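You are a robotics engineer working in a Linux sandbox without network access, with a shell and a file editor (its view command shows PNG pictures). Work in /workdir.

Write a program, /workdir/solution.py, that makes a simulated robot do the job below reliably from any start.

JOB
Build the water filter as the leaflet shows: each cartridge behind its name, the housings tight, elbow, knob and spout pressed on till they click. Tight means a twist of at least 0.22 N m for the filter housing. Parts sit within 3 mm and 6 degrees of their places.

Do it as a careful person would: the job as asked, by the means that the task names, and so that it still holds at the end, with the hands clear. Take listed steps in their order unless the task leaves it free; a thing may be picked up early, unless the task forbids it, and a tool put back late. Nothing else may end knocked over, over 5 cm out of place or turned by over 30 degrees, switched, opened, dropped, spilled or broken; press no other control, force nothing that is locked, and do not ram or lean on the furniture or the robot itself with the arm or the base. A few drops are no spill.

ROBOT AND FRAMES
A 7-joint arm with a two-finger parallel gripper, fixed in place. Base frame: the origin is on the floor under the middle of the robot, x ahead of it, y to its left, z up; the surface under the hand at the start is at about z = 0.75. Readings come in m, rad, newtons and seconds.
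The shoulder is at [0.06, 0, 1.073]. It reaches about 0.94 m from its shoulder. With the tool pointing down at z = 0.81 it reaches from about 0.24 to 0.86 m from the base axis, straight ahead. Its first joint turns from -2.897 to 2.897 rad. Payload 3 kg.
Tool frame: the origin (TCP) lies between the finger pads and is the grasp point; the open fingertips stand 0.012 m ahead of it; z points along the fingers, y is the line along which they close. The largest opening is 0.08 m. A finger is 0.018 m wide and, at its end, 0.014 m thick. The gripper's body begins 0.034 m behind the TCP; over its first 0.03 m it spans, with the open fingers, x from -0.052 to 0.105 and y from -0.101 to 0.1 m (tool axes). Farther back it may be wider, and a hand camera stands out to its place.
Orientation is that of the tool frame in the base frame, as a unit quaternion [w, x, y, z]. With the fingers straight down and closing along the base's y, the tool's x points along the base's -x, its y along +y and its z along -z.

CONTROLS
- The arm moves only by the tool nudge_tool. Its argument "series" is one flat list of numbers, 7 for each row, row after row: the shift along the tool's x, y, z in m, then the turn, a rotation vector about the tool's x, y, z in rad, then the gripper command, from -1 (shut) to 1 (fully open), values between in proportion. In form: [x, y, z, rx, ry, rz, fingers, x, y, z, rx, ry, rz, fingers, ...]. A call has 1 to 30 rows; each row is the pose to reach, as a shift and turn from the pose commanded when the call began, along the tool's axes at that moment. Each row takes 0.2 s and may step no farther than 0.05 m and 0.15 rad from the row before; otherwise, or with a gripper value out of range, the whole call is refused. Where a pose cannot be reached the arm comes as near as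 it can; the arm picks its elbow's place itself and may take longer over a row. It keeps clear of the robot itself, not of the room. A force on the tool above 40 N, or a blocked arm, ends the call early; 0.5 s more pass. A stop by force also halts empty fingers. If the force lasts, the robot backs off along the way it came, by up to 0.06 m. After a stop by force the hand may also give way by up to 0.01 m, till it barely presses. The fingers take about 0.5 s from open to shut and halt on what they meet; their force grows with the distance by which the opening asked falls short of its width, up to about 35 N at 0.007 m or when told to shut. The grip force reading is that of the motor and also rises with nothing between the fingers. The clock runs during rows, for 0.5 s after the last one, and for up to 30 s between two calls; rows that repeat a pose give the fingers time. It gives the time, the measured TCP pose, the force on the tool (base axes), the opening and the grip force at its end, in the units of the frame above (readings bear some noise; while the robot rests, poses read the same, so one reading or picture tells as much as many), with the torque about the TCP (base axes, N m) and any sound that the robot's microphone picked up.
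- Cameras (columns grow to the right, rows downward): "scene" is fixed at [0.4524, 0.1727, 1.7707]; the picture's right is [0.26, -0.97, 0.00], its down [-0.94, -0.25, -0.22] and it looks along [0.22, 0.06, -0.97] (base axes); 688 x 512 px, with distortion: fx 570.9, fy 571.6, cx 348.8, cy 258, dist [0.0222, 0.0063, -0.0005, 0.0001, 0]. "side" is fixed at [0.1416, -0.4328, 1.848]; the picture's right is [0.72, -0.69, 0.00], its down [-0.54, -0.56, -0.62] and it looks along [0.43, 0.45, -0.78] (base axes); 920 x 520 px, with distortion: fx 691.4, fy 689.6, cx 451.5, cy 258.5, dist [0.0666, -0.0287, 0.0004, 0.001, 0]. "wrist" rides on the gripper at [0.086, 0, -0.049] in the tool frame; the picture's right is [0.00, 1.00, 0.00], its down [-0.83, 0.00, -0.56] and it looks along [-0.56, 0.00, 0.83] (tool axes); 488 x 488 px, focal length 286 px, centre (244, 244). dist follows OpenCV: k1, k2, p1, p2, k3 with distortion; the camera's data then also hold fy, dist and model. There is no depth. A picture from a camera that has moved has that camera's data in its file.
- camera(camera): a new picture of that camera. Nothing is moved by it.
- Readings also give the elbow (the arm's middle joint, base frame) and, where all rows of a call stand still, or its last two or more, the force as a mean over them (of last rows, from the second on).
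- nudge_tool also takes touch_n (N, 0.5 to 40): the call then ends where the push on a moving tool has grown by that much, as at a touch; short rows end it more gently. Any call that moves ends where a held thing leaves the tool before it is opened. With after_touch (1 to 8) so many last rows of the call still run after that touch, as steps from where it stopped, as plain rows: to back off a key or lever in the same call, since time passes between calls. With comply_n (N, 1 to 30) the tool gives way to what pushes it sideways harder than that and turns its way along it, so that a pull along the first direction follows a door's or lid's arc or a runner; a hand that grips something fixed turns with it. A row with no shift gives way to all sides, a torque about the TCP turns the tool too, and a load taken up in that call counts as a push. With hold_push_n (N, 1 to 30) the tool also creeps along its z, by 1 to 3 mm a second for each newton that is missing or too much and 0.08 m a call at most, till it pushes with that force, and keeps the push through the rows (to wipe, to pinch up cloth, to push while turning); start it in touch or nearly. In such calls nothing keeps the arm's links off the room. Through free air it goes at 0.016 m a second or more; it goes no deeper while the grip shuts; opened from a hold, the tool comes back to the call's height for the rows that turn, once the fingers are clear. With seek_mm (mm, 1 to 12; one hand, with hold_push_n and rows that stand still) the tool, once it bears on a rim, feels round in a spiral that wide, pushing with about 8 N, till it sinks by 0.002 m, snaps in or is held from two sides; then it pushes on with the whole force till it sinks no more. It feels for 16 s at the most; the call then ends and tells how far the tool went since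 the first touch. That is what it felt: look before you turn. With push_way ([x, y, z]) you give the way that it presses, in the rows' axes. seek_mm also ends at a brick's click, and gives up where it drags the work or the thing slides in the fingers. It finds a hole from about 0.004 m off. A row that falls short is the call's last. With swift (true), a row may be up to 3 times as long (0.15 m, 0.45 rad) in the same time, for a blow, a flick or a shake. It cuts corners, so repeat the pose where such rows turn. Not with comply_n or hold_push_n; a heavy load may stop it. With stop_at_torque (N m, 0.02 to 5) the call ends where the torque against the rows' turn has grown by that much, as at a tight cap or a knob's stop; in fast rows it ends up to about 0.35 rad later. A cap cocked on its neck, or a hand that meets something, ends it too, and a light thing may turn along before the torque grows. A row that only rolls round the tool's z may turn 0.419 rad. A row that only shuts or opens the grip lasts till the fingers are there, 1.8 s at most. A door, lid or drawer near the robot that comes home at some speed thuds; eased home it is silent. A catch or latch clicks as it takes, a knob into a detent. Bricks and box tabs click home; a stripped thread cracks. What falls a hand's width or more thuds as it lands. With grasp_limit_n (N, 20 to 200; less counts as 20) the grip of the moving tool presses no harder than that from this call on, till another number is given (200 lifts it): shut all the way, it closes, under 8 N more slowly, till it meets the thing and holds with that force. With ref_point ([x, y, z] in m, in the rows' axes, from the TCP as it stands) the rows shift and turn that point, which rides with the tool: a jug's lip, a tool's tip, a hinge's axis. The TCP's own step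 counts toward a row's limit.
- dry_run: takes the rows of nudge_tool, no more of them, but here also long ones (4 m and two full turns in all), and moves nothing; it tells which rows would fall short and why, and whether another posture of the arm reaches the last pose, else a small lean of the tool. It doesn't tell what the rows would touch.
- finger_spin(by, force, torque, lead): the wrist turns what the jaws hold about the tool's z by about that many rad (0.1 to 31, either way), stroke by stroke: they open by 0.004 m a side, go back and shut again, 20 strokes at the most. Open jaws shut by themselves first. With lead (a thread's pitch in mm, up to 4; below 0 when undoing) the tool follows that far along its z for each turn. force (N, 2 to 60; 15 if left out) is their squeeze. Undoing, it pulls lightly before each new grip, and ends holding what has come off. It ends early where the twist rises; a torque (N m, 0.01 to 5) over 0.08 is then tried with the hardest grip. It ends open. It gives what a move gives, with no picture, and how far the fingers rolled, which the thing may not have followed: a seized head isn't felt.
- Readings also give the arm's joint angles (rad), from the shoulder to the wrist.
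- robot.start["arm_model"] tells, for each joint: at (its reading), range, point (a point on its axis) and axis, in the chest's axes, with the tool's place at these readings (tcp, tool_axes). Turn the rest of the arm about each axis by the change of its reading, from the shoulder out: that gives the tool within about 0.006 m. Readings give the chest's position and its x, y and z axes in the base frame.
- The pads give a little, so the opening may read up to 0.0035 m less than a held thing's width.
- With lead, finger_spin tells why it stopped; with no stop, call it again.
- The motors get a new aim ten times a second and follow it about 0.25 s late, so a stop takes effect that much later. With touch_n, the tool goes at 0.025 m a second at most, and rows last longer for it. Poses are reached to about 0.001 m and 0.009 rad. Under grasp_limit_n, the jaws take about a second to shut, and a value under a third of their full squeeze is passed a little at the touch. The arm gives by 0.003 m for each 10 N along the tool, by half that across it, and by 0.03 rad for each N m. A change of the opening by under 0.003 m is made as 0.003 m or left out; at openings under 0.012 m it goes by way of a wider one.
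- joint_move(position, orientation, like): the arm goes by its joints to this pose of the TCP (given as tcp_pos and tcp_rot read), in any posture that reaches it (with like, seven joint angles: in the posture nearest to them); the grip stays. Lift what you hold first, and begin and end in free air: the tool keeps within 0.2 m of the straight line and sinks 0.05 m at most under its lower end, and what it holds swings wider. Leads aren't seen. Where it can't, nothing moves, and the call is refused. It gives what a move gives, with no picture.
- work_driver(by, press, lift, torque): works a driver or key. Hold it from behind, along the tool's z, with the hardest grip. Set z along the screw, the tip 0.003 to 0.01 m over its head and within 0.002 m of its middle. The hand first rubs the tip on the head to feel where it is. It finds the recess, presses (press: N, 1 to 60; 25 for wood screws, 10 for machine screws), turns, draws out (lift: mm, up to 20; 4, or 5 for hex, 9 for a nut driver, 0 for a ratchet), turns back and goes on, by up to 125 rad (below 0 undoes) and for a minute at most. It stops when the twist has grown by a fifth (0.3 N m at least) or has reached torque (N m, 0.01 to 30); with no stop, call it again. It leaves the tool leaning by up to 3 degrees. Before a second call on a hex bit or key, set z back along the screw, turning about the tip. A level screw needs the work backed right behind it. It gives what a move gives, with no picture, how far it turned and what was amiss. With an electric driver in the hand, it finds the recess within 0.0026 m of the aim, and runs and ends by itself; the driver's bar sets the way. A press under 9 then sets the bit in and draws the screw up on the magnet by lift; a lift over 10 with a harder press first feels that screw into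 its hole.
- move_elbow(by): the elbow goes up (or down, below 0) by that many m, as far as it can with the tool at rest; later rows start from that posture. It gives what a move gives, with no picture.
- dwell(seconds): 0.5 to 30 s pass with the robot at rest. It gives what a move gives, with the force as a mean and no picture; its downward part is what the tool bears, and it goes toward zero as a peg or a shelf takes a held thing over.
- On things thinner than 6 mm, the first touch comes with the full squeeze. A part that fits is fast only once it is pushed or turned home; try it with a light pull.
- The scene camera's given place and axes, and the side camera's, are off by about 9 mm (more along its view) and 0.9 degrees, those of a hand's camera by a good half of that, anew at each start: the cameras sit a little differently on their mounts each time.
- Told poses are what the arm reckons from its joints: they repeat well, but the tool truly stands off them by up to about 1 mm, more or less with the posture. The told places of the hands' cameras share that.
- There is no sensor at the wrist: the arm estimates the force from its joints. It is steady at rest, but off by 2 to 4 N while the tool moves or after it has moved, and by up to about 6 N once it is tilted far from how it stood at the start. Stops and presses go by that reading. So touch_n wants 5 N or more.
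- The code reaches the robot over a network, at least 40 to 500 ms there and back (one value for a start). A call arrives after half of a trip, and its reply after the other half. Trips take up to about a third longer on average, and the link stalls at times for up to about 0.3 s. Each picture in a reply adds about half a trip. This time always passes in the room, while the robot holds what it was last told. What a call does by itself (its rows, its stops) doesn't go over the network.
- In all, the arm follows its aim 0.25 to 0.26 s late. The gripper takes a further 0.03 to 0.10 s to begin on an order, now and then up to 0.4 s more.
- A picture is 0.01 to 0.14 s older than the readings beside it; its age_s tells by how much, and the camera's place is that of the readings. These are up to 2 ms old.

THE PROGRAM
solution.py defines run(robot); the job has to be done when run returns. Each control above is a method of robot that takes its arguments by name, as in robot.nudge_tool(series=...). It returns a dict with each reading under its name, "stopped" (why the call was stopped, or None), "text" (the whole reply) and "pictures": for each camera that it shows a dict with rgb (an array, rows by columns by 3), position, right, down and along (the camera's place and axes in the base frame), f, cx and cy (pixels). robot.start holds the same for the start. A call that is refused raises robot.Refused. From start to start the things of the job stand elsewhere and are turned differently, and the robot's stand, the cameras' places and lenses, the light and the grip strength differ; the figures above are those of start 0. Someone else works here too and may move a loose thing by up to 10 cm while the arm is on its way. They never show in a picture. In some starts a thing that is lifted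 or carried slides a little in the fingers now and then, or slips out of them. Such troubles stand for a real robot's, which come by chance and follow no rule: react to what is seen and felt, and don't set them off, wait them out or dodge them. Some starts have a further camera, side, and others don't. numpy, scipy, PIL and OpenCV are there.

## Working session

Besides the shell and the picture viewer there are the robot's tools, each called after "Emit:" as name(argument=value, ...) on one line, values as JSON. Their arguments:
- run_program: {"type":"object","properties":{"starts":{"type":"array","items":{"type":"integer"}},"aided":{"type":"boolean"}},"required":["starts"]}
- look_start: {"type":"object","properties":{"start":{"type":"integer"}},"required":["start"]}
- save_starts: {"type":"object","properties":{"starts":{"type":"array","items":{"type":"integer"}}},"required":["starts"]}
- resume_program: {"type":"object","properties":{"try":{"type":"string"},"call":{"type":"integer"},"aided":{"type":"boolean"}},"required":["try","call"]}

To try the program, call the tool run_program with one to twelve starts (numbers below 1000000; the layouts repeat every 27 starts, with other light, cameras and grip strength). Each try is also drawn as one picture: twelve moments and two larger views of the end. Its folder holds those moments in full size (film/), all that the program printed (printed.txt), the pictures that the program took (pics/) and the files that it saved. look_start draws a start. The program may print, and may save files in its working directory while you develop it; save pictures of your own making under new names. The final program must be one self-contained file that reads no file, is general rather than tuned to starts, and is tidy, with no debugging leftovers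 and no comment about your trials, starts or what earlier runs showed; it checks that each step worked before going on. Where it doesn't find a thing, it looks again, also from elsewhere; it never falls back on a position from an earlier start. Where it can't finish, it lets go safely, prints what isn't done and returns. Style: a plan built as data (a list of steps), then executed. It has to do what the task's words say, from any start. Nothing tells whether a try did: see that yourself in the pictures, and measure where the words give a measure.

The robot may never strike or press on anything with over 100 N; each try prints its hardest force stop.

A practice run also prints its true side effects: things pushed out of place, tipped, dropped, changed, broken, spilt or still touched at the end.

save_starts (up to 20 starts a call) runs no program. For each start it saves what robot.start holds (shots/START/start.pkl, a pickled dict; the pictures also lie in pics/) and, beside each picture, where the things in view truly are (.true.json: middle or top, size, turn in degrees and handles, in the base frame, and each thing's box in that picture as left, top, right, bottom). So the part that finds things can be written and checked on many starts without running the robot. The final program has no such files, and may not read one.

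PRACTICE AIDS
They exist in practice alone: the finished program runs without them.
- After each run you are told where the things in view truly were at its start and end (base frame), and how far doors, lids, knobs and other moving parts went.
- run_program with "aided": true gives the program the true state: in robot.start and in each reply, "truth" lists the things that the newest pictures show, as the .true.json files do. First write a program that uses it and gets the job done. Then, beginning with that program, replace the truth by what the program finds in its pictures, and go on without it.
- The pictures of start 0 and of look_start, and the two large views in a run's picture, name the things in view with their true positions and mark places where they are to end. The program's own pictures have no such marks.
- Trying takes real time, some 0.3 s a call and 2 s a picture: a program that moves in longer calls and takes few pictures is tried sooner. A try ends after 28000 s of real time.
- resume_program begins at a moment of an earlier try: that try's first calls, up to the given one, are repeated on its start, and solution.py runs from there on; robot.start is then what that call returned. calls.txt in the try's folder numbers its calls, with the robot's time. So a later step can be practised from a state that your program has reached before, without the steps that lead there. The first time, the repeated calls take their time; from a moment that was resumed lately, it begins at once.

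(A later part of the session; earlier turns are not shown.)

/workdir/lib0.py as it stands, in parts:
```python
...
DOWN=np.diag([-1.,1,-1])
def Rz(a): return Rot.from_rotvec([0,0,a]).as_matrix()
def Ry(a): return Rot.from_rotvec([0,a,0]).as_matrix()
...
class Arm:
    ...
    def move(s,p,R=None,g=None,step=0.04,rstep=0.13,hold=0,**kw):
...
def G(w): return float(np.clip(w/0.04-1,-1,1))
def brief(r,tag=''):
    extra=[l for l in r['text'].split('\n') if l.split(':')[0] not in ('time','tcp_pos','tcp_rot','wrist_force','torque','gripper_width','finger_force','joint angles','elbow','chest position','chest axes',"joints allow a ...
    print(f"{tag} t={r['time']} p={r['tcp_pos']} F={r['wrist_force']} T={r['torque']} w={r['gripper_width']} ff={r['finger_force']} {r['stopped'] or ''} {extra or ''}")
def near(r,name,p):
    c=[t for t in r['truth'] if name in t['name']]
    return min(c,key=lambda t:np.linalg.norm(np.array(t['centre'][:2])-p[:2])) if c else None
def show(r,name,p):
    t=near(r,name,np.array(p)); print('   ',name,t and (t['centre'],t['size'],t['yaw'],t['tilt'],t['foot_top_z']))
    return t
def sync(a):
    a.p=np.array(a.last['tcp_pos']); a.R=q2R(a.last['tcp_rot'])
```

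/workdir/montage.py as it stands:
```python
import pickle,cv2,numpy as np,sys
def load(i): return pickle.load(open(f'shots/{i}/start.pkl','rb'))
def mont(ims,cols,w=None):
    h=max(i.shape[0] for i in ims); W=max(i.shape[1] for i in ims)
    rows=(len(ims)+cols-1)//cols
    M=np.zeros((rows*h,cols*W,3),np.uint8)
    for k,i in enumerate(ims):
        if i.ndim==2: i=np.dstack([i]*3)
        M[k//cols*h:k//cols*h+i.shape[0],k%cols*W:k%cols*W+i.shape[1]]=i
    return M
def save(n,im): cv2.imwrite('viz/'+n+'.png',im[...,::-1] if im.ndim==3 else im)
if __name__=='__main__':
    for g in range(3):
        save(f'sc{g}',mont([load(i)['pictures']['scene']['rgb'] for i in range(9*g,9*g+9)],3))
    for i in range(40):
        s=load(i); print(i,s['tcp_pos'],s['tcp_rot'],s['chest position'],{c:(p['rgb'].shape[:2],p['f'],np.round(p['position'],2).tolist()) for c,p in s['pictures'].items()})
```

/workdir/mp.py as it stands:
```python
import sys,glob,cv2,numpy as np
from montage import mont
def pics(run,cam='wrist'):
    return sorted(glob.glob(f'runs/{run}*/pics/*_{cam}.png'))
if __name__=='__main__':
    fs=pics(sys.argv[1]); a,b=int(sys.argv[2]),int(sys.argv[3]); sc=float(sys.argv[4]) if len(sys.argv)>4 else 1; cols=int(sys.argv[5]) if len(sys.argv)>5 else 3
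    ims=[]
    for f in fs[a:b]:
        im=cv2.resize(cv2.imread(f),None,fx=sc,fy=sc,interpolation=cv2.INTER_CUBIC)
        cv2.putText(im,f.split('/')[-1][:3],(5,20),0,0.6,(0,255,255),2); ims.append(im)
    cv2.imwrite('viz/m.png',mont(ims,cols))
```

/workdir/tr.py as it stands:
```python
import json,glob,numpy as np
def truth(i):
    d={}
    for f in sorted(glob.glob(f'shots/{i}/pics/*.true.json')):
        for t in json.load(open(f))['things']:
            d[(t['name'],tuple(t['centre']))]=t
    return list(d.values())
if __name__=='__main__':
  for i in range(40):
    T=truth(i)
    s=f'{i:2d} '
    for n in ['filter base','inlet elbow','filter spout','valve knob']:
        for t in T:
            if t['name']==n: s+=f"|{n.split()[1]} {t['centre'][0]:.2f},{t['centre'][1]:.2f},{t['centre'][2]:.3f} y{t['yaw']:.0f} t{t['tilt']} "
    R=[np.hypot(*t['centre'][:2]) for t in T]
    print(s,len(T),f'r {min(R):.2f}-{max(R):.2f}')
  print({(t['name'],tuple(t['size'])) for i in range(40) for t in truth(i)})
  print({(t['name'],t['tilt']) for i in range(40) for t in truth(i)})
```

View /workdir/viz/leaf.png

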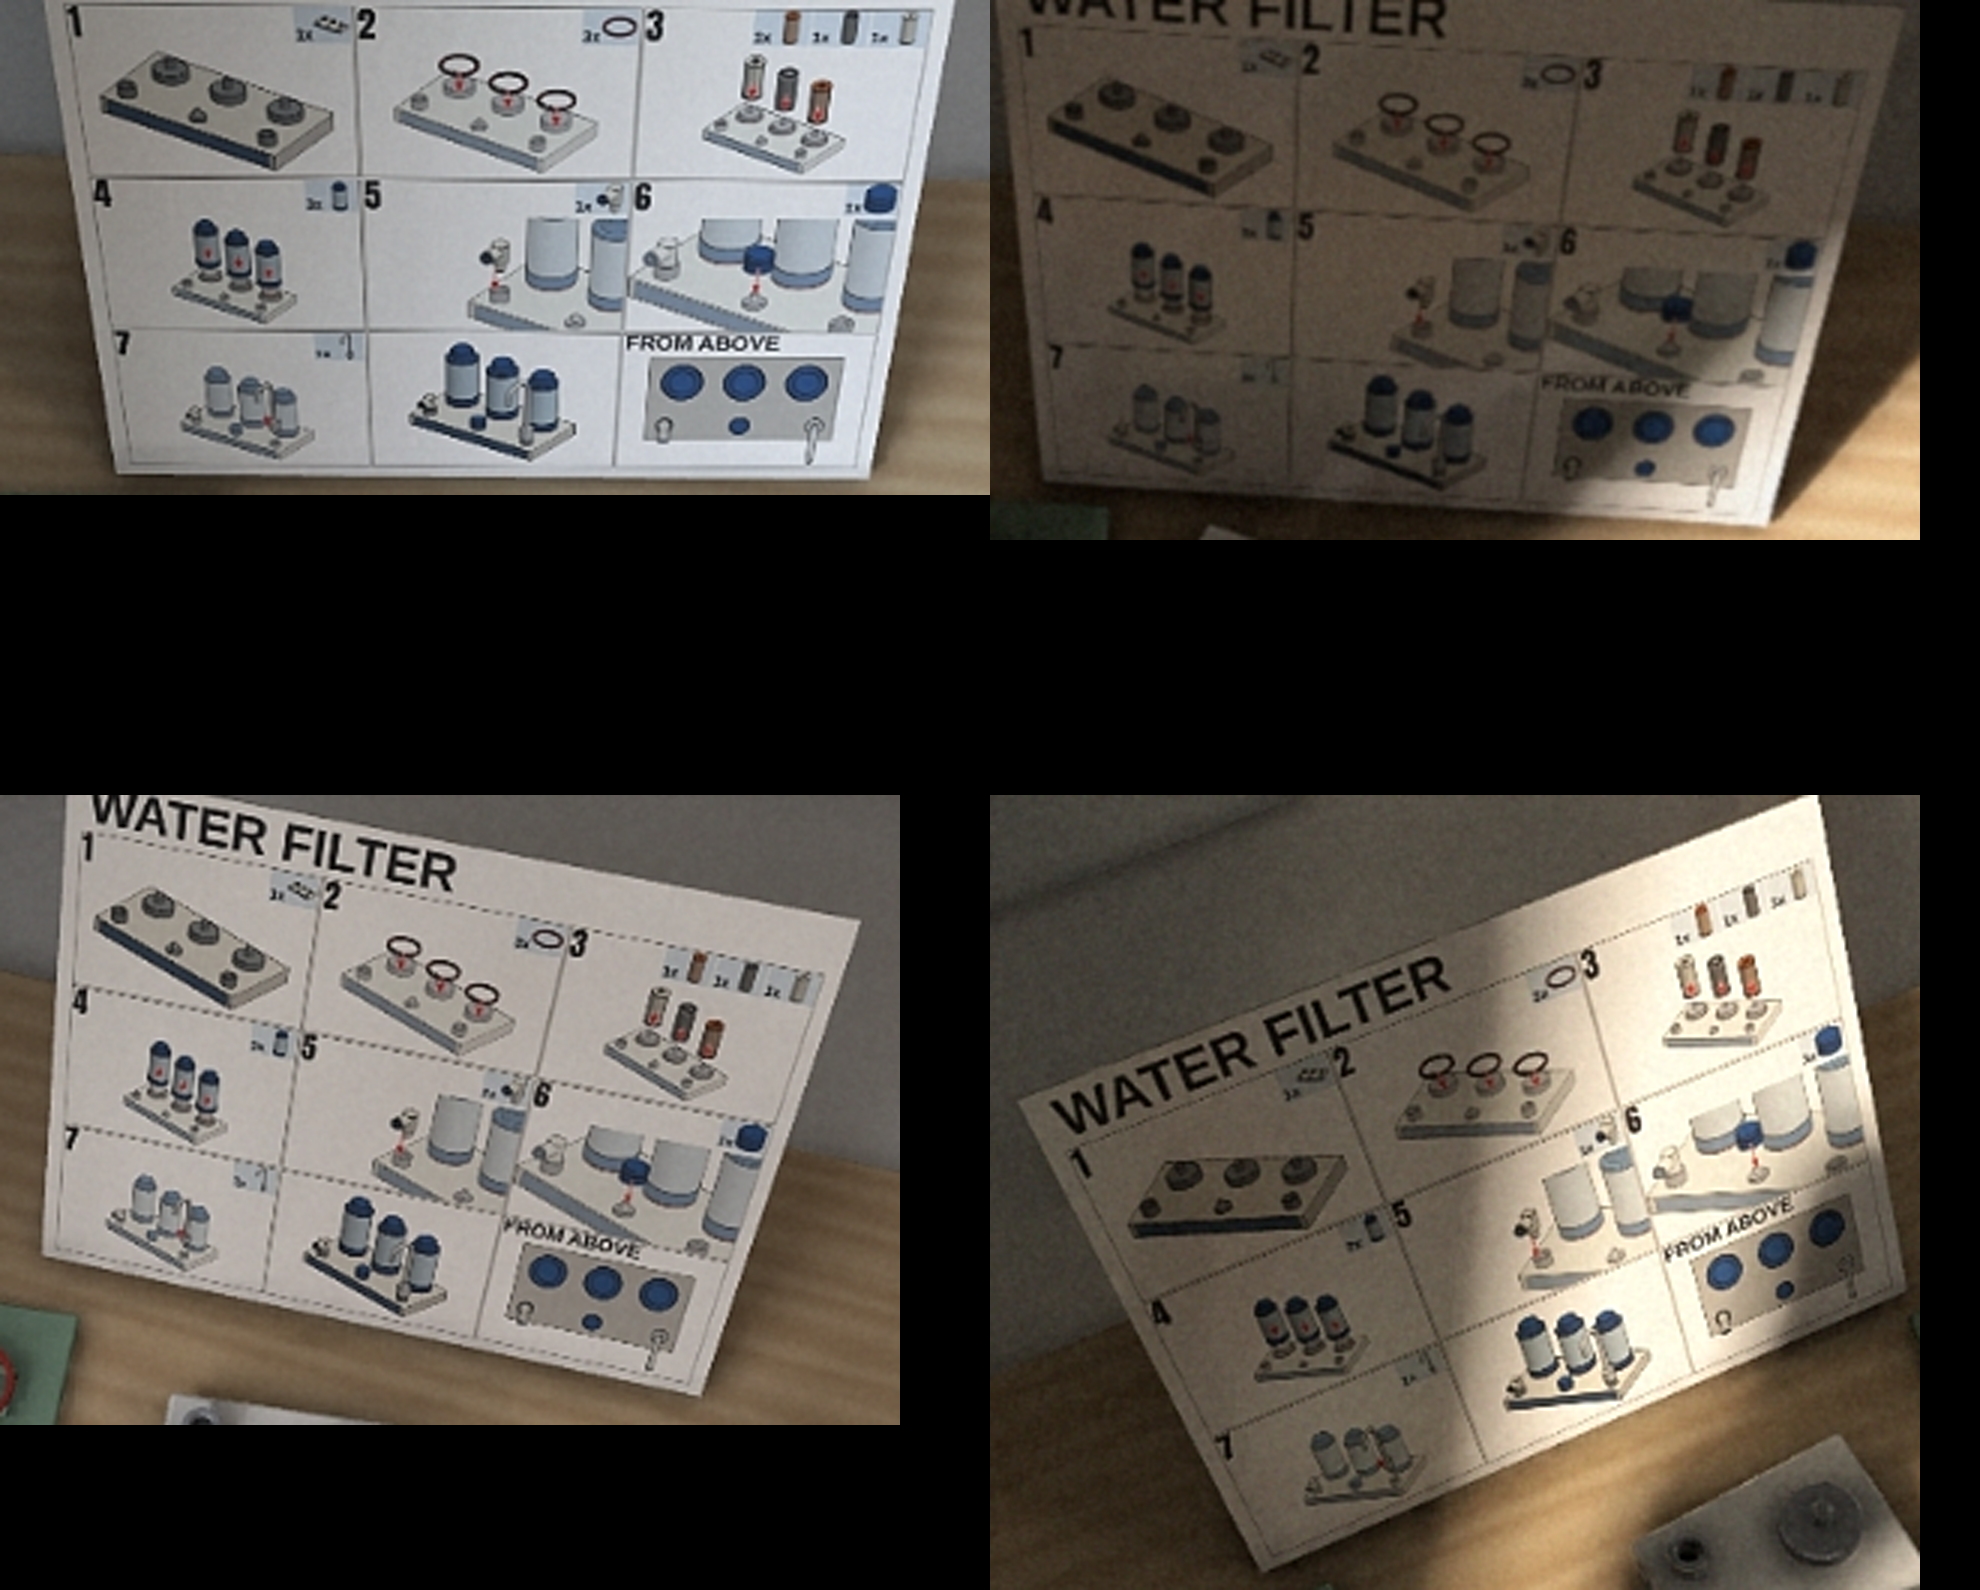

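View /workdir/viz/sc0.png

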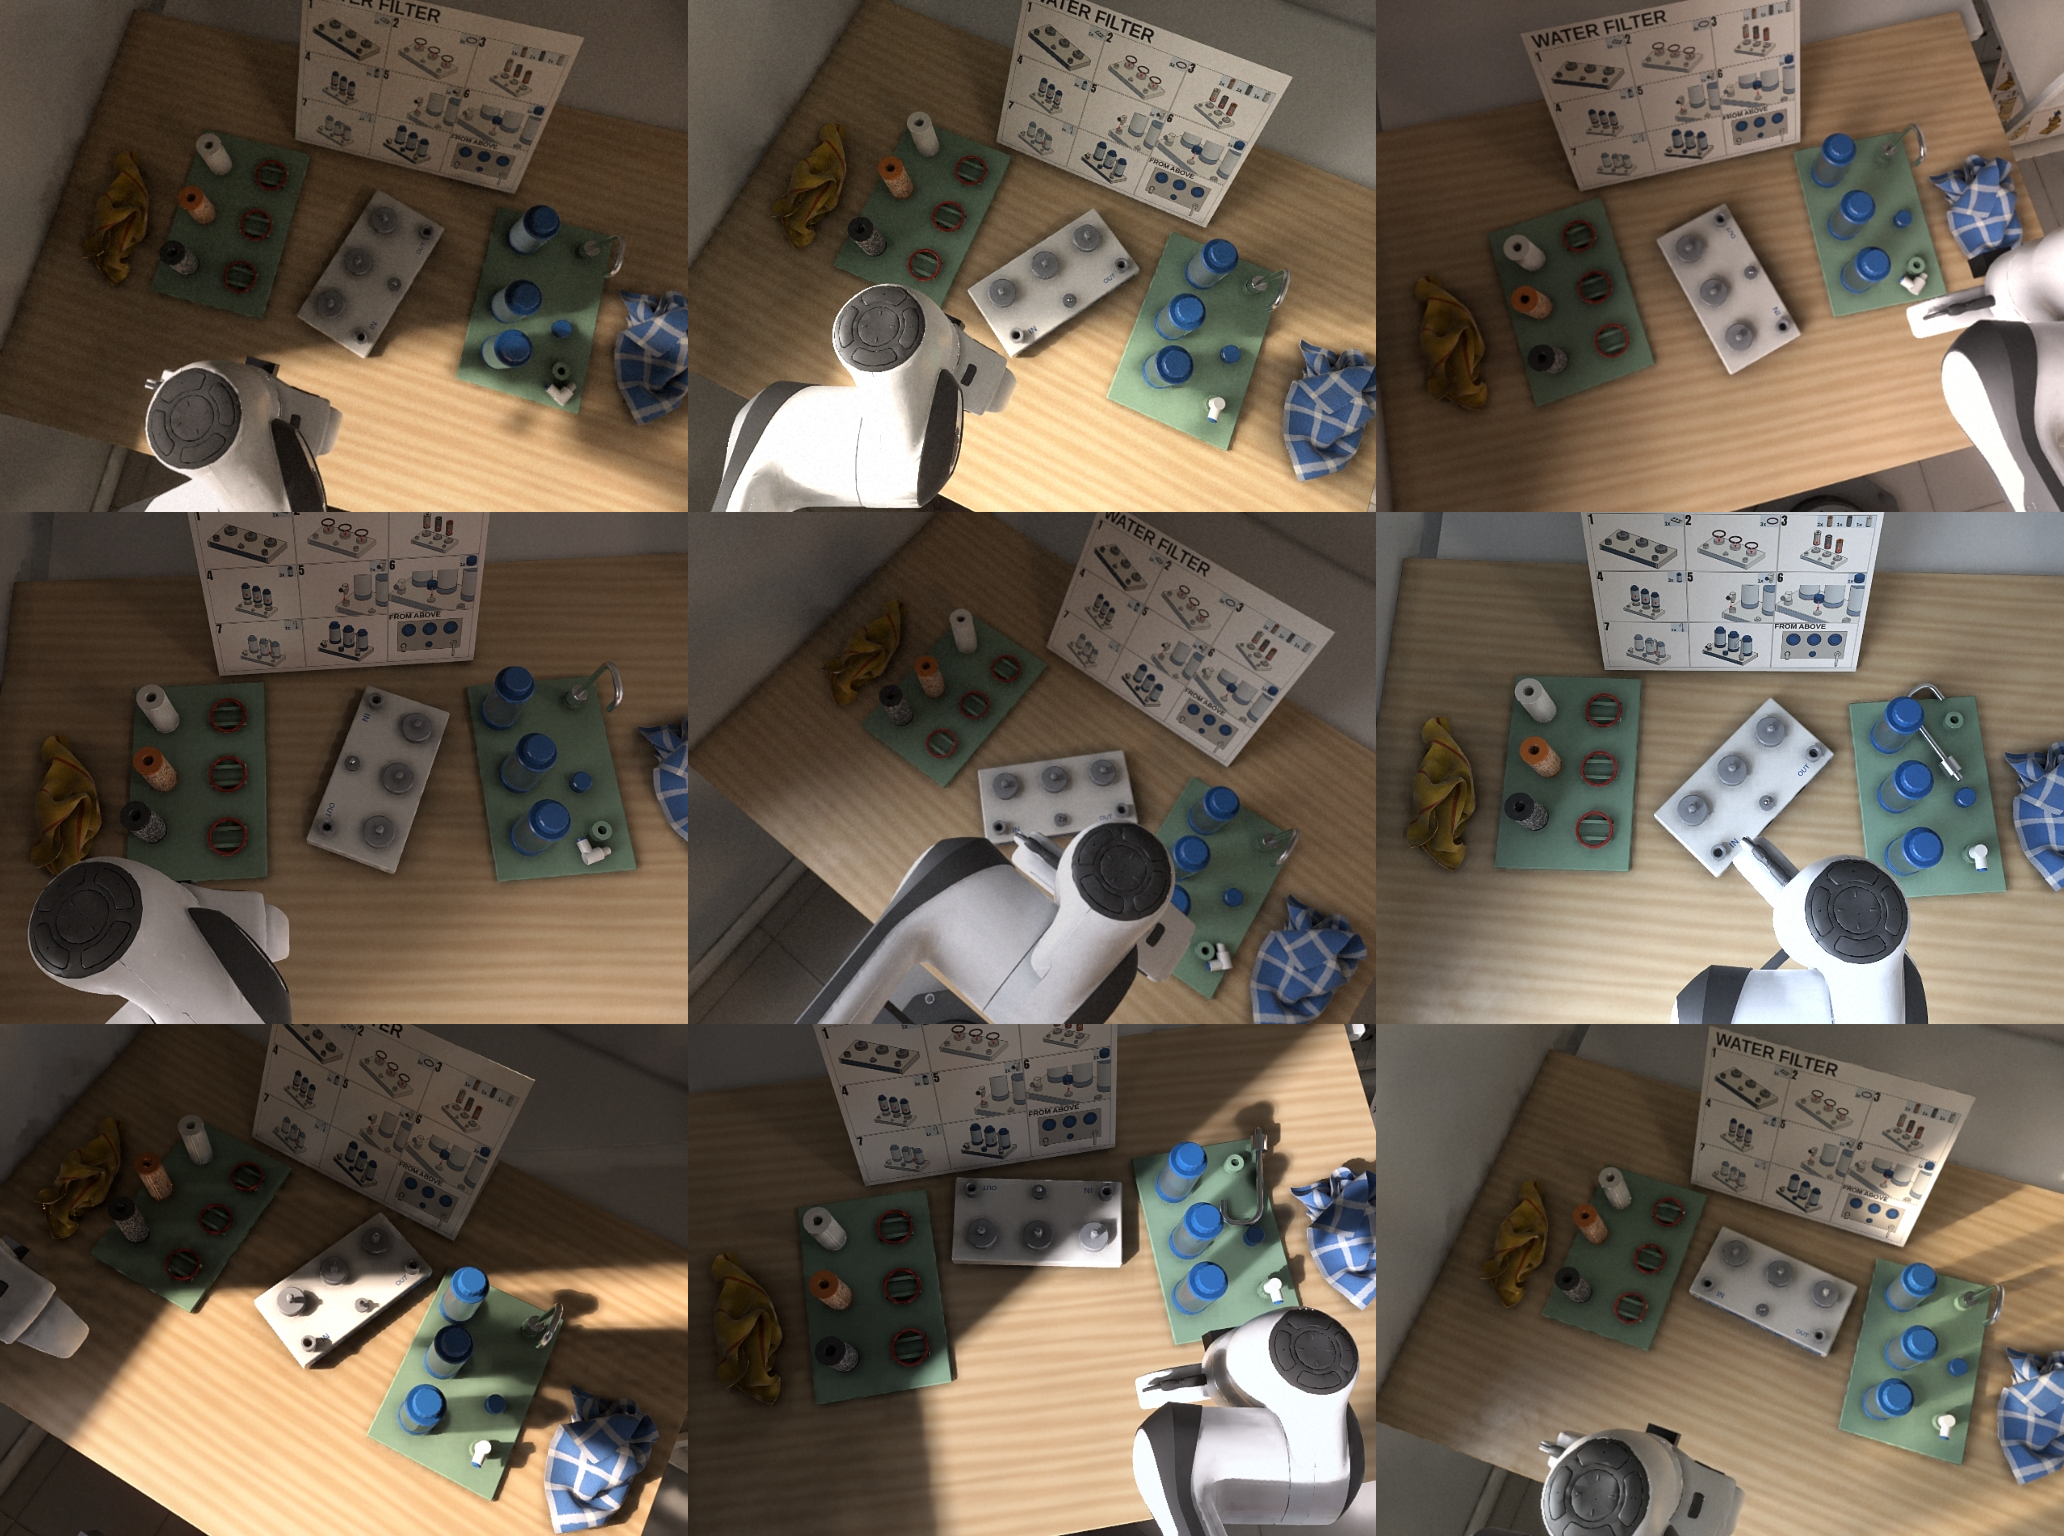

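```bash
cd /workdir; cat > exp.py <<'EOF'
def run(robot):
    a=Arm(robot); s=robot.start
    st={}
    def base(r):
        b=near(r,'filter base',np.zeros(2)); st['R']=Rz(np.radians(b['yaw'])); st['c']=np.array([*b['centre'][:2],0.75]); st['yaw']=np.radians(b['yaw']); print('    base',b['centre'],b['yaw'])
    base(s)
    W=lambda x,y,z: st['c']+st['R']@np.array([x,y,z])
    cam=lambda c='wrist': robot.camera(camera=c)
    up=lambda z=1.05: a.move([*a.p[:2],z],step=0.03)
    def press(name,t,R,op,dz=.024):
        r=a.move(t+[0,0,dz],R,step=.02); brief(r,'over'); show(cam(),name,t)
        r=a.move(t+[0,0,-0.012],touch_n=6); brief(r,'touch'); show(r,name,t); sync(a)
        for k in range(22):
            r=a.move(a.p+[0,0,-0.0015],hold=2); brief(r,'push'); show(r,name,t)
            if r['wrist_force'][2]>28 or r['stopped']: break
        cam()
        p=np.array(r['tcp_pos'])
        r=a.move(p+[0,0,0.001],hold=2); brief(r,'relax'); show(r,name,t)
        r=a.move(a.p+[0,0,0.002],hold=2); brief(r,'pull'); show(r,name,t); base(r)
        r=a.move(p,hold=2)
        r=a.move(p,Rz(.25)@R,hold=2,rstep=.05); brief(r,'turn'); show(r,name,t); base(r)
        r=a.move(p,R,hold=2,rstep=.05); brief(r,'back'); show(r,name,t); base(r)
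        r=a.move(p,g=G(op),hold=2); up(); show(cam(),name,t); base(a.last)
    e=near(s,'elbow',np.zeros(2)); c=np.array(e['centre'])-Rz(np.radians(e['yaw']))@[0,-0.0102,0.02]; print(c)
    R=Rz(np.radians(e['yaw']+90))@Ry(-.3)@DOWN; g=c+[0,0,.03]
    up(); a.move([*g[:2],1.05],R,g=G(.045)); a.move(g+[0,0,.05]); a.move(g,step=.02); cam(); r=a.move(a.p,g=-1,hold=2); brief(r,'shut'); show(r,'elbow',c)
    up(); R=Rz(st['yaw']+np.pi/2)@Ry(-.3)@DOWN; t=W(-.108,-.046,.03+.03); a.move([*t[:2],1.05],R); press('elbow',t,R,.045)
    c=np.array([0.648,-0.224,0.758]); R=Rz(np.pi/2)@Ry(-.35)@DOWN; g=c+[0,0,.018]
    a.move([*g[:2],1.05],R,g=G(.05)); a.move(g+[0,0,.05]); a.move(g,step=.02); cam(); r=a.move(a.p,g=-1,hold=2); brief(r,'shut'); show(r,'knob',c)
    up(); R=Rz(st['yaw']+np.pi/2)@Ry(-.35)@DOWN; t=W(0,-.046,.0335+.018); a.move([*t[:2],1.05],R); press('knob',t,R,.05)
    e=near(s,'spout',np.zeros(2)); c=np.array(e['centre'])-Rz(np.radians(e['yaw']))@[0,-0.0265,0.085]; print(c)
    R=Rz(np.radians(e['yaw']+90))@DOWN; g=c+[0,0,.148]+Rz(np.radians(e['yaw']))@[0,-.004,0]
    a.move([*g[:2],1.05],R,g=G(.035)); a.move(g+[0,0,.05]); cam(); a.move(g,step=.02); cam(); r=a.move(a.p,g=-1,hold=2); brief(r,'shut'); show(r,'spout',c)
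    up(1.1); show(cam(),'spout',c); R=Rz(st['yaw']+np.pi/2)@DOWN; t=W(.108,-.046-.004,.03+.148); a.move([*t[:2],1.1],R); press('spout',t,R,.035)
EOF
cat lib0.py exp.py > solution.py
```

```text
(no output)
```

Emit:
run_program(starts=[1], aided=true)

```text
start 1: the program ran to its end; ended at 175 s after 99 calls; force stops 5, the hardest at 67 N; side effects: none; picture: runs/009_start1/film.png
truly, at the start (base frame, m): filter base middle [0.642, 0.096, 0.779], turned -32.0 degrees; seal ring middle [0.575, 0.315, 0.768], turned 92.0 degrees; sediment cartridge middle [0.785, 0.418, 0.803], turned 155.0 degrees; seal ring middle [0.673, 0.318, 0.768], turned 92.0 degrees; carbon cartridge middle [0.572, 0.415, 0.803], turned 92.0 degrees; seal ring middle [0.771, 0.321, 0.768], turned 92.0 degrees; mineral cartridge middle [0.689, 0.423, 0.803], turned 6.0 degrees; filter housing middle [0.574, -0.128, 0.822], turned -171.0 degrees; filter housing middle [0.658, -0.118, 0.822], turned 91.0 degrees; filter housing middle [0.763, -0.135, 0.822], turned 34.0 degrees; inlet elbow middle [0.549, -0.225, 0.78], turned -89.0 degrees; valve knob middle [0.648, -0.224, 0.768], turned 91.0 degrees; filter spout middle [0.744, -0.223, 0.844], turned -89.0 degrees; cartridge board middle [0.671, 0.366, 0.758], turned -88.0 degrees
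truly, at the end (base frame, m): filter base middle [0.642, 0.096, 0.779], turned -32.0 degrees; seal ring middle [0.575, 0.315, 0.768], turned 92.0 degrees; sediment cartridge middle [0.785, 0.418, 0.803], turned 155.0 degrees; seal ring middle [0.673, 0.318, 0.768], turned 92.0 degrees; carbon cartridge middle [0.572, 0.415, 0.803], turned 92.0 degrees; seal ring middle [0.771, 0.321, 0.768], turned 92.0 degrees; mineral cartridge middle [0.689, 0.423, 0.803], turned 6.0 degrees; filter housing middle [0.574, -0.128, 0.822], turned -171.0 degrees; filter housing middle [0.658, -0.118, 0.822], turned 91.0 degrees; filter housing middle [0.763, -0.135, 0.822], turned 34.0 degrees; inlet elbow middle [0.549, -0.225, 0.78], turned -89.0 degrees; valve knob middle [0.648, -0.224, 0.768], turned 91.0 degrees; filter spout middle [0.688, -0.034, 0.864], turned -32.0 degrees; filter leaflet middle [0.945, 0.097, 0.883], turned -90.0 degrees; housing board middle [0.659, -0.166, 0.762], turned -89.0 degrees
6, 0.4, 0.18] w=0.009 ff=41.8  ['mean force: [-2.24, -2.93, 26.03]', 'stops so far: 5, the hardest at 67 N']
    spout ([0.692, -0.027, 0.874], [0.026, 0.079, 0.17], -33.0, 8, [0.784, 0.964])
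push t=154.2 p=[0.7089, -0.0051, 0.9253] F=[-2.8, -2.6, 26.1] T=[-0.07, 0.44, 0.17] w=0.0091 ff=41.8  ['mean force: [-2.66, -2.71, 26.17]', 'stops so far: 5, the hardest at 67 N']
    spout ([0.693, -0.027, 0.874], [0.026, 0.079, 0.17], -33.0, 8, [0.784, 0.965])
push t=155.8 p=[0.7088, -0.0054, 0.9237] F=[-2.9, -2.0, 26.2] T=[-0.08, 0.45, 0.15] w=0.0091 ff=42.1  ['mean force: [-2.81, -2.23, 26.24]', 'stops so far: 5, the hardest at 67 N']
    spout ([0.692, -0.028, 0.874], [0.026, 0.079, 0.17], -33.0, 8, [0.784, 0.964])
push t=157.4 p=[0.7083, -0.0052, 0.9226] F=[-2.3, -2.5, 26.3] T=[-0.15, 0.48, 0.18] w=0.009 ff=41.8  ['mean force: [-2.42, -2.44, 26.33]', 'stops so far: 5, the hardest at 67 N']
    spout ([0.692, -0.028, 0.874], [0.026, 0.079, 0.17], -33.0, 8, [0.784, 0.964])
push t=159.0 p=[0.7085, -0.0051, 0.9204] F=[-3.4, -3.3, 26.5] T=[-0.08, 0.43, 0.2] w=0.009 ff=42.0  ['mean force: [-3.49, -3.19, 26.47]', 'stops so far: 5, the hardest at 67 N']
    spout ([0.692, -0.028, 0.874], [0.026, 0.079, 0.17], -33.0, 8, [0.784, 0.964])
relax t=161.5 p=[0.7079, -0.0051, 0.9209] F=[0.7, 0.3, 0.3] T=[-0.04, 0.13, 0.14] w=0.009 ff=41.6  ['mean force: [0.52, 0.36, 0.44]', 'stops so far: 5, the hardest at 67 N']
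    spout ([0.692, -0.028, 0.875], [0.026, 0.079, 0.17], -34.0, 8, [0.784, 0.965])
pull t=163.1 p=[0.7079, -0.005, 0.9231] F=[1.0, 0.0, -0.1] T=[-0.01, 0.18, 0.06] w=0.009 ff=42.3  ['mean force: [0.87, 0.1, -0.11]', 'stops so far: 5, the hardest at 67 N']
    spout ([0.692, -0.028, 0.877], [0.026, 0.079, 0.17], -34.0, 8, [0.787, 0.967])
    base [0.642, 0.096, 0.779] -32.0
turn t=167.4 p=[0.7077, -0.0045, 0.92] F=[0.1, -0.2, -0.2] T=[-0.06, 0.09, 0.2] w=0.009 ff=41.7  ['mean force: [0.16, 0.03, -0.15]', 'stops so far: 5, the hardest at 67 N']
    spout ([0.698, -0.031, 0.874], [0.026, 0.079, 0.17], -19.0, 8, [0.785, 0.964])
    base [0.642, 0.096, 0.779] -32.0
back t=169.9 p=[0.7076, -0.0045, 0.9199] F=[0.9, 0.0, -0.6] T=[0.04, 0.18, 0.18] w=0.009 ff=41.9  ['mean force: [0.58, -0.19, -0.44]', 'stops so far: 5, the hardest at 67 N']
    spout ([0.692, -0.028, 0.874], [0.026, 0.079, 0.17], -33.0, 8, [0.784, 0.964])
    base [0.642, 0.096, 0.779] -32.0
    spout ([0.688, -0.034, 0.864], [0.026, 0.079, 0.17], -32.0, 11, [0.773, 0.955])
    base [0.642, 0.096, 0.779] -32.0
```

```bash
cd /workdir; python3 - <<'EOF'
import re
L=open('runs/009_start1/printed.txt').read().split('\n')
out=[]
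for l in L:
    l=re.sub(r"'mean force: \[[^\]]*\]',? ?",'',l); l=re.sub(r"'stops so far[^']*'",'',l); l=re.sub(r'T=\[[^\]]*\] ','',l); l=l.replace('[]','')
    l=re.sub(r'\], \[0\.0\d+, 0\.0\d+, 0\.\d+\]',']',l)
    if l.startswith('    '): out[-1]+=' |'+l.strip()
    else: out.append(l) 
    if not out: out=['']
print('\n'.join(out))
EOF
```

```text
Traceback (most recent call last):
  File "<stdin>", line 7, in <module>
IndexError: list index out of range
```

```bash
cd /workdir; cat > pr.py <<'EOF'
import re,sys,glob
L=open(glob.glob(f'runs/{sys.argv[1]}*/printed.txt')[0]).read().split('\n')
out=['']
for l in L:
    l=re.sub(r"'mean force: \[[^\]]*\]',? ?",'',l); l=re.sub(r"'stops so far[^']*'",'',l); l=re.sub(r'T=\[[^\]]*\] ','',l); l=l.replace('[]','')
    l=re.sub(r'\], \[0\.0\d+, 0\.0\d+, 0\.\d+\]',']',l); l=re.sub(r't=\S+ ','',l); l=re.sub(r'ff=\S+ ','',l)
    if l.startswith('    '): out[-1]+=' |'+l.strip()
    else: out.append(l) 
print('\n'.join(out))
EOF
python3 pr.py 009 | head -75
```

```text
 |base [0.642, 0.096, 0.779] -32.0
[ 0.55919845 -0.22482199  0.76      ]
STOP stopped in row 6: the force on the tool passed its limit at 40 N (the readings are from after the stop); the commanded pose is now the measured one
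STOP stopped in row 3: the force on the tool passed its limit at 45 N (the readings are from after the stop); the commanded pose is now the measured one
shut p=[0.5623, -0.224, 0.8447] F=[0.3, -1.0, 0.4] w=0.0   |elbow ([0.549, -0.225, 0.78], -89.0, 0, [0.76, 0.8])
over p=[0.5281, 0.1129, 0.828] F=[-0.4, -0.7, 0.7] w=0.0   |elbow ([0.549, -0.225, 0.78], -89.0, 0, [0.76, 0.8])
STOP stopped in row 1: the force on the tool changed by as much as was asked; the commanded pose now lies on the row's line, as far along as the tool got
touch p=[0.5271, 0.1135, 0.8083] F=[-0.3, -0.3, 2.3] w=0.0 stopped in row 1: the force on the tool changed by as much as was asked; the commanded pose now lies on the row's line, as far along as the tool got [, "stopped in row 1: the force on the tool changed by as much as was asked; the commanded pose now lies on the row's line, as far along as the tool got"] |elbow ([0.549, -0.225, 0.78], -89.0, 0, [0.76, 0.8])
push p=[0.5272, 0.1135, 0.8083] F=[-1.3, 1.8, 3.9] w=0.0   |elbow ([0.549, -0.225, 0.78], -89.0, 0, [0.76, 0.8])
push p=[0.5272, 0.1135, 0.8083] F=[-2.4, 2.0, 9.1] w=0.0   |elbow ([0.549, -0.225, 0.78], -89.0, 0, [0.76, 0.8])
push p=[0.5273, 0.1135, 0.8083] F=[-3.1, 2.0, 11.8] w=0.0   |elbow ([0.549, -0.225, 0.78], -89.0, 0, [0.76, 0.8])
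push p=[0.5273, 0.1135, 0.8082] F=[-4.2, 2.2, 17.1] w=0.0   |elbow ([0.549, -0.225, 0.78], -89.0, 0, [0.76, 0.8])
push p=[0.5273, 0.1135, 0.8082] F=[-4.9, 2.0, 19.7] w=0.0   |elbow ([0.549, -0.225, 0.78], -89.0, 0, [0.76, 0.8])
push p=[0.5273, 0.1135, 0.8082] F=[-5.8, 2.2, 25.0] w=0.0   |elbow ([0.549, -0.225, 0.78], -89.0, 0, [0.76, 0.8])
push p=[0.5273, 0.1135, 0.8082] F=[-6.5, 2.0, 27.7] w=0.0   |elbow ([0.549, -0.225, 0.78], -89.0, 0, [0.76, 0.8])
push p=[0.5273, 0.1135, 0.8082] F=[-7.1, 2.1, 30.2] w=0.0   |elbow ([0.549, -0.225, 0.78], -89.0, 0, [0.76, 0.8])
relax p=[0.5278, 0.1123, 0.8091] F=[0.5, -0.7, -0.2] w=0.0   |elbow ([0.549, -0.225, 0.78], -89.0, 0, [0.76, 0.8])
pull p=[0.5278, 0.1124, 0.811] F=[1.0, -1.0, -0.5] w=0.0   |elbow ([0.549, -0.225, 0.78], -89.0, 0, [0.76, 0.8]) |base [0.642, 0.096, 0.779] -32.0
turn p=[0.5283, 0.1128, 0.8084] F=[1.0, -0.3, -0.1] w=0.0   |elbow ([0.549, -0.225, 0.78], -89.0, 0, [0.76, 0.8]) |base [0.642, 0.096, 0.779] -32.0
back p=[0.5276, 0.1124, 0.8084] F=[-0.2, -0.9, 1.2] w=0.0   |elbow ([0.549, -0.225, 0.78], -89.0, 0, [0.76, 0.8]) |base [0.642, 0.096, 0.779] -32.0 |elbow ([0.549, -0.225, 0.78], -89.0, 0, [0.76, 0.8]) |base [0.642, 0.096, 0.779] -32.0
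STOP stopped in row 6: the force on the tool passed its limit at 40 N (the readings are from after the stop); the commanded pose is now the measured one
STOP stopped in row 3: the force on the tool passed its limit at 67 N (the readings are from after the stop); the commanded pose is now the measured one
shut p=[0.6543, -0.2315, 0.8809] F=[0.3, -0.2, 0.2] w=0.0   |knob ([0.648, -0.224, 0.768], 91.0, 0, [0.758, 0.778])
over p=[0.616, 0.0553, 0.829] F=[1.4, -1.0, -0.2] w=0.0   |knob ([0.648, -0.224, 0.768], 91.0, 0, [0.758, 0.778])
STOP stopped in row 1: the force on the tool passed its limit at 40 N (the readings are from after the stop); the commanded pose is now the measured one
touch p=[0.6159, 0.055, 0.808] F=[-1.8, -1.2, 4.4] w=0.0 stopped in row 1: the force on the tool passed its limit at 40 N (the readings are from after the stop); the commanded pose is now the measured one [, 'stopped in row 1: the force on the tool passed its limit at 40 N (the readings are from after the stop); the commanded pose is now the measured one'] |knob ([0.648, -0.224, 0.768], 91.0, 0, [0.758, 0.778])
push p=[0.6159, 0.055, 0.8079] F=[0.1, 0.1, 2.9] w=0.0   |knob ([0.648, -0.224, 0.768], 91.0, 0, [0.758, 0.778])
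push p=[0.616, 0.055, 0.8079] F=[-1.4, 0.4, 7.4] w=0.0   |knob ([0.648, -0.224, 0.768], 91.0, 0, [0.758, 0.778])
push p=[0.616, 0.055, 0.8079] F=[-2.3, 0.6, 9.8] w=0.0   |knob ([0.648, -0.224, 0.768], 91.0, 0, [0.758, 0.778])
push p=[0.616, 0.055, 0.8079] F=[-4.0, 0.7, 14.4] w=0.0   |knob ([0.648, -0.224, 0.768], 91.0, 0, [0.758, 0.778])
push p=[0.616, 0.055, 0.8079] F=[-4.7, 0.9, 16.7] w=0.0   |knob ([0.648, -0.224, 0.768], 91.0, 0, [0.758, 0.778])
push p=[0.616, 0.055, 0.8078] F=[-6.3, 1.2, 21.2] w=0.0   |knob ([0.648, -0.224, 0.768], 91.0, 0, [0.758, 0.778])
push p=[0.616, 0.055, 0.8078] F=[-7.1, 1.1, 23.5] w=0.0   |knob ([0.648, -0.224, 0.768], 91.0, 0, [0.758, 0.778])
push p=[0.616, 0.055, 0.8078] F=[-7.6, 0.0, 27.5] w=0.0   |knob ([0.648, -0.224, 0.768], 91.0, 0, [0.758, 0.778])
push p=[0.616, 0.055, 0.8078] F=[-8.4, 0.1, 29.9] w=0.0   |knob ([0.648, -0.224, 0.768], 91.0, 0, [0.758, 0.778])
relax p=[0.616, 0.0549, 0.8087] F=[0.7, 0.3, 0.1] w=0.0   |knob ([0.648, -0.224, 0.768], 91.0, 0, [0.758, 0.778])
pull p=[0.6162, 0.0549, 0.8107] F=[1.1, 0.5, -0.3] w=0.0   |knob ([0.648, -0.224, 0.768], 91.0, 0, [0.758, 0.778]) |base [0.642, 0.096, 0.779] -32.0
turn p=[0.6159, 0.0553, 0.8081] F=[0.0, 0.0, 0.8] w=0.0   |knob ([0.648, -0.224, 0.768], 91.0, 0, [0.758, 0.778]) |base [0.642, 0.096, 0.779] -32.0
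back p=[0.6158, 0.0554, 0.8084] F=[0.6, 0.5, -0.5] w=0.0   |knob ([0.648, -0.224, 0.768], 91.0, 0, [0.758, 0.778]) |base [0.642, 0.096, 0.779] -32.0 |knob ([0.648, -0.224, 0.768], 91.0, 0, [0.758, 0.778]) |base [0.642, 0.096, 0.779] -32.0
[ 0.77049596 -0.22253751  0.759     ]
shut p=[0.7666, -0.2219, 0.9078] F=[0.6, 0.8, 0.7] w=0.009   |spout ([0.74, -0.222, 0.843], -90.0, 6, [0.754, 0.932]) |spout ([0.739, -0.223, 1.036], -90.0, 6, [0.947, 1.125])
over p=[0.7069, -0.0038, 0.9524] F=[0.5, -0.4, 0.7] w=0.009   |spout ([0.693, -0.026, 0.888], -33.0, 7, [0.799, 0.977])
STOP stopped in row 1: the force on the tool changed by as much as was asked; the commanded pose now lies on the row's line, as far along as the tool got
touch p=[0.7076, -0.0039, 0.9395] F=[0.0, -1.1, 1.2] w=0.009 stopped in row 1: the force on the tool changed by as much as was asked; the commanded pose now lies on the row's line, as far along as the tool got [, "stopped in row 1: the force on the tool changed by as much as was asked; the commanded pose now lies on the row's line, as far along as the tool got"] |spout ([0.693, -0.025, 0.875], -33.0, 7, [0.786, 0.965])
push p=[0.7076, -0.004, 0.9395] F=[0.1, -1.2, 2.3] w=0.009   |spout ([0.693, -0.025, 0.875], -33.0, 7, [0.786, 0.965])
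push p=[0.7076, -0.0039, 0.9395] F=[-0.5, -1.7, 5.8] w=0.009   |spout ([0.693, -0.025, 0.875], -33.0, 7, [0.786, 0.965])
push p=[0.7076, -0.0037, 0.9395] F=[-0.6, -1.9, 7.6] w=0.009   |spout ([0.693, -0.025, 0.875], -33.0, 6, [0.786, 0.965])
push p=[0.7079, -0.0042, 0.9396] F=[-0.3, -1.6, 10.9] w=0.009   |spout ([0.693, -0.026, 0.875], -33.0, 7, [0.786, 0.965])
push p=[0.7084, -0.0042, 0.9396] F=[-0.8, -1.9, 13.0] w=0.009   |spout ([0.693, -0.026, 0.875], -33.0, 7, [0.786, 0.965])
push p=[0.7084, -0.0046, 0.9396] F=[-0.7, -2.1, 16.3] w=0.009   |spout ([0.693, -0.026, 0.875], -33.0, 7, [0.786, 0.965])
push p=[0.7082, -0.0045, 0.9396] F=[-0.5, -2.4, 18.3] w=0.009   |spout ([0.693, -0.026, 0.875], -33.0, 7, [0.786, 0.965])
push p=[0.7088, -0.0048, 0.9395] F=[-0.7, -2.5, 21.2] w=0.009   |spout ([0.693, -0.026, 0.875], -33.0, 7, [0.786, 0.965])
push p=[0.7091, -0.0051, 0.9395] F=[-0.8, -2.9, 22.8] w=0.0091   |spout ([0.693, -0.026, 0.875], -33.0, 7, [0.786, 0.965])
push p=[0.7094, -0.0052, 0.9396] F=[-1.3, -3.3, 26.0] w=0.0091   |spout ([0.694, -0.026, 0.875], -33.0, 7, [0.786, 0.965])
push p=[0.7092, -0.0052, 0.9382] F=[-0.7, -3.1, 26.1] w=0.0091   |spout ([0.693, -0.026, 0.875], -34.0, 7, [0.786, 0.965])
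push p=[0.7095, -0.0049, 0.9376] F=[-1.1, -3.5, 26.3] w=0.0091   |spout ([0.693, -0.026, 0.875], -34.0, 7, [0.786, 0.965])
push p=[0.709, -0.006, 0.9363] F=[-1.5, -4.0, 27.4] w=0.0091   |spout ([0.693, -0.027, 0.875], -34.0, 7, [0.785, 0.965])
push p=[0.7087, -0.005, 0.9334] F=[-1.5, -3.3, 25.9] w=0.0091   |spout ([0.693, -0.027, 0.875], -34.0, 7, [0.785, 0.965])
push p=[0.7088, -0.0057, 0.9322] F=[-2.0, -3.2, 26.1] w=0.0091   |spout ([0.693, -0.027, 0.875], -34.0, 8, [0.785, 0.965])
push p=[0.7084, -0.0057, 0.9308] F=[-2.1, -3.1, 25.9] w=0.0091   |spout ([0.692, -0.027, 0.875], -34.0, 8, [0.785, 0.965])
push p=[0.708, -0.0046, 0.9273] F=[-2.6, -2.7, 24.0] w=0.009   |spout ([0.692, -0.027, 0.875], -34.0, 8, [0.785, 0.965])
push p=[0.7086, -0.0053, 0.9267] F=[-2.4, -2.8, 26.2] w=0.009   |spout ([0.692, -0.027, 0.874], -33.0, 8, [0.784, 0.964])
push p=[0.7089, -0.0051, 0.9253] F=[-2.8, -2.6, 26.1] w=0.0091   |spout ([0.693, -0.027, 0.874], -33.0, 8, [0.784, 0.965])
push p=[0.7088, -0.0054, 0.9237] F=[-2.9, -2.0, 26.2] w=0.0091   |spout ([0.692, -0.028, 0.874], -33.0, 8, [0.784, 0.964])
push p=[0.7083, -0.0052, 0.9226] F=[-2.3, -2.5, 26.3] w=0.009   |spout ([0.692, -0.028, 0.874], -33.0, 8, [0.784, 0.964])
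push p=[0.7085, -0.0051, 0.9204] F=[-3.4, -3.3, 26.5] w=0.009   |spout ([0.692, -0.028, 0.874], -33.0, 8, [0.784, 0.964])
relax p=[0.7079, -0.0051, 0.9209] F=[0.7, 0.3, 0.3] w=0.009   |spout ([0.692, -0.028, 0.875], -34.0, 8, [0.784, 0.965])
pull p=[0.7079, -0.005, 0.9231] F=[1.0, 0.0, -0.1] w=0.009   |spout ([0.692, -0.028, 0.877], -34.0, 8, [0.787, 0.967]) |base [0.642, 0.096, 0.779] -32.0
turn p=[0.7077, -0.0045, 0.92] F=[0.1, -0.2, -0.2] w=0.009   |spout ([0.698, -0.031, 0.874], -19.0, 8, [0.785, 0.964]) |base [0.642, 0.096, 0.779] -32.0
back p=[0.7076, -0.0045, 0.9199] F=[0.9, 0.0, -0.6] w=0.009   |spout ([0.692, -0.028, 0.874], -33.0, 8, [0.784, 0.964]) |base [0.642, 0.096, 0.779] -32.0 |spout ([0.688, -0.034, 0.864], -32.0, 11, [0.773, 0.955]) |base [0.642, 0.096, 0.779] -32.0
```

```bash
cd /workdir; python3 - <<'EOF'
import numpy as np
from tr import truth
for i in range(27):
    T=truth(i); s=f'{i:2d}'
    for n in ('filter leaflet','cartridge board','housing board'):
        for t in T:
            if t['name']==n: s+=f" |{n[:4]} {t['centre']} {t.get('yaw')} {t.get('size')}"
    s+=str([(t['name'],t['centre']) for t in T if t['name'] not in ('filter leaflet','cartridge board','housing board','filter base','seal ring','filter housing','inlet elbow','valve knob','filter spout') and 'cartridge' not in t['name']])
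    print(s)
EOF
python3 mp.py 009 0 8 0.8 4; cat runs/009_start1/pics/*_wrist.json | head -c 700
```

```text
 0[]
 1 |cart [0.671, 0.366, 0.758] -88.0 [0.21, 0.32, 0.016][]
 2 |hous [0.719, -0.143, 0.762] -93.0 [0.21, 0.32, 0.024][('checked towel', [0.704, -0.35, 0.773])]
 3 |cart [0.675, 0.372, 0.758] -90.0 [0.21, 0.32, 0.016][('napkin', [0.616, 0.564, 0.77])]
 4 |hous [0.651, -0.147, 0.762] -86.0 [0.21, 0.32, 0.024][]
 5 |hous [0.671, 0.322, 0.762] -40.0 [0.21, 0.32, 0.024][]
 6 |cart [0.675, 0.372, 0.758] -90.0 [0.21, 0.32, 0.016][]
 7 |hous [0.71, -0.237, 0.762] -89.0 [0.21, 0.32, 0.024][]
 8[]
 9 |hous [0.658, -0.136, 0.762] -91.0 [0.21, 0.32, 0.024][]
10 |hous [0.668, -0.224, 0.762] -91.0 [0.21, 0.32, 0.024][]
11 |hous [0.659, -0.271, 0.762] -95.0 [0.21, 0.32, 0.024][]
12 |cart [0.654, 0.327, 0.758] -87.0 [0.21, 0.32, 0.016] |hous [0.675, -0.228, 0.762] -90.0 [0.21, 0.32, 0.024][]
13[]
14[]
15 |cart [0.648, 0.362, 0.758] -83.0 [0.21, 0.32, 0.016][]
16[]
17[]
18 |hous [0.708, -0.272, 0.762] -90.0 [0.21, 0.32, 0.024][]
19 |hous [0.672, 0.313, 0.762] -48.0 [0.21, 0.32, 0.024][]
20 |hous [0.667, -0.124, 0.762] -91.0 [0.21, 0.32, 0.024][('checked towel', [0.654, -0.35, 0.773])]
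21 |cart [0.662, 0.375, 0.758] -83.0 [0.21, 0.32, 0.016][('napkin', [0.617, 0.564, 0.77])]
22 |cart [0.675, 0.322, 0.758] -90.0 [0.21, 0.32, 0.016][]
23[]
24 |cart [0.653, 0.327, 0.758] -88.0 [0.21, 0.32, 0.016][('napkin', [0.617, 0.514, 0.77])]
25[]
26[]
{"position": [0.3394, 0.1629, 1.0642], "right": [0.0005, 1.0, -0.0009], "down": [0.8264, 0.0001, 0.563], "along": [0.5631, -0.001, -0.8264], "f": 286.5, "cx": 244.0, "cy": 244.0, "age_s": 0.041}{"position": [0.4655, -0.2289, 0.8641], "right": [-0.0357, 0.9978, 0.0562], "down": [0.6088, -0.0228, 0.793], "along": [0.7926, 0.0626, -0.6066], "f": 286.5, "cx": 244.0, "cy": 244.0, "age_s": 0.036}{"position": [0.4759, 0.0315, 0.8514], "right": [-0.8436, 0.5368, -0.0089], "down": [0.3377, 0.5435, 0.7685], "along": [0.4174, 0.6454, -0.6398], "f": 286.5, "cx": 244.0, "cy": 244.0, "age_s": 0.029}{"position": [0.4754, 0.0319, 0.8313], "right": [-0.8434, 0.5372, -0.0084], "down": [0.3375, 0.5418, 0.7698]
```

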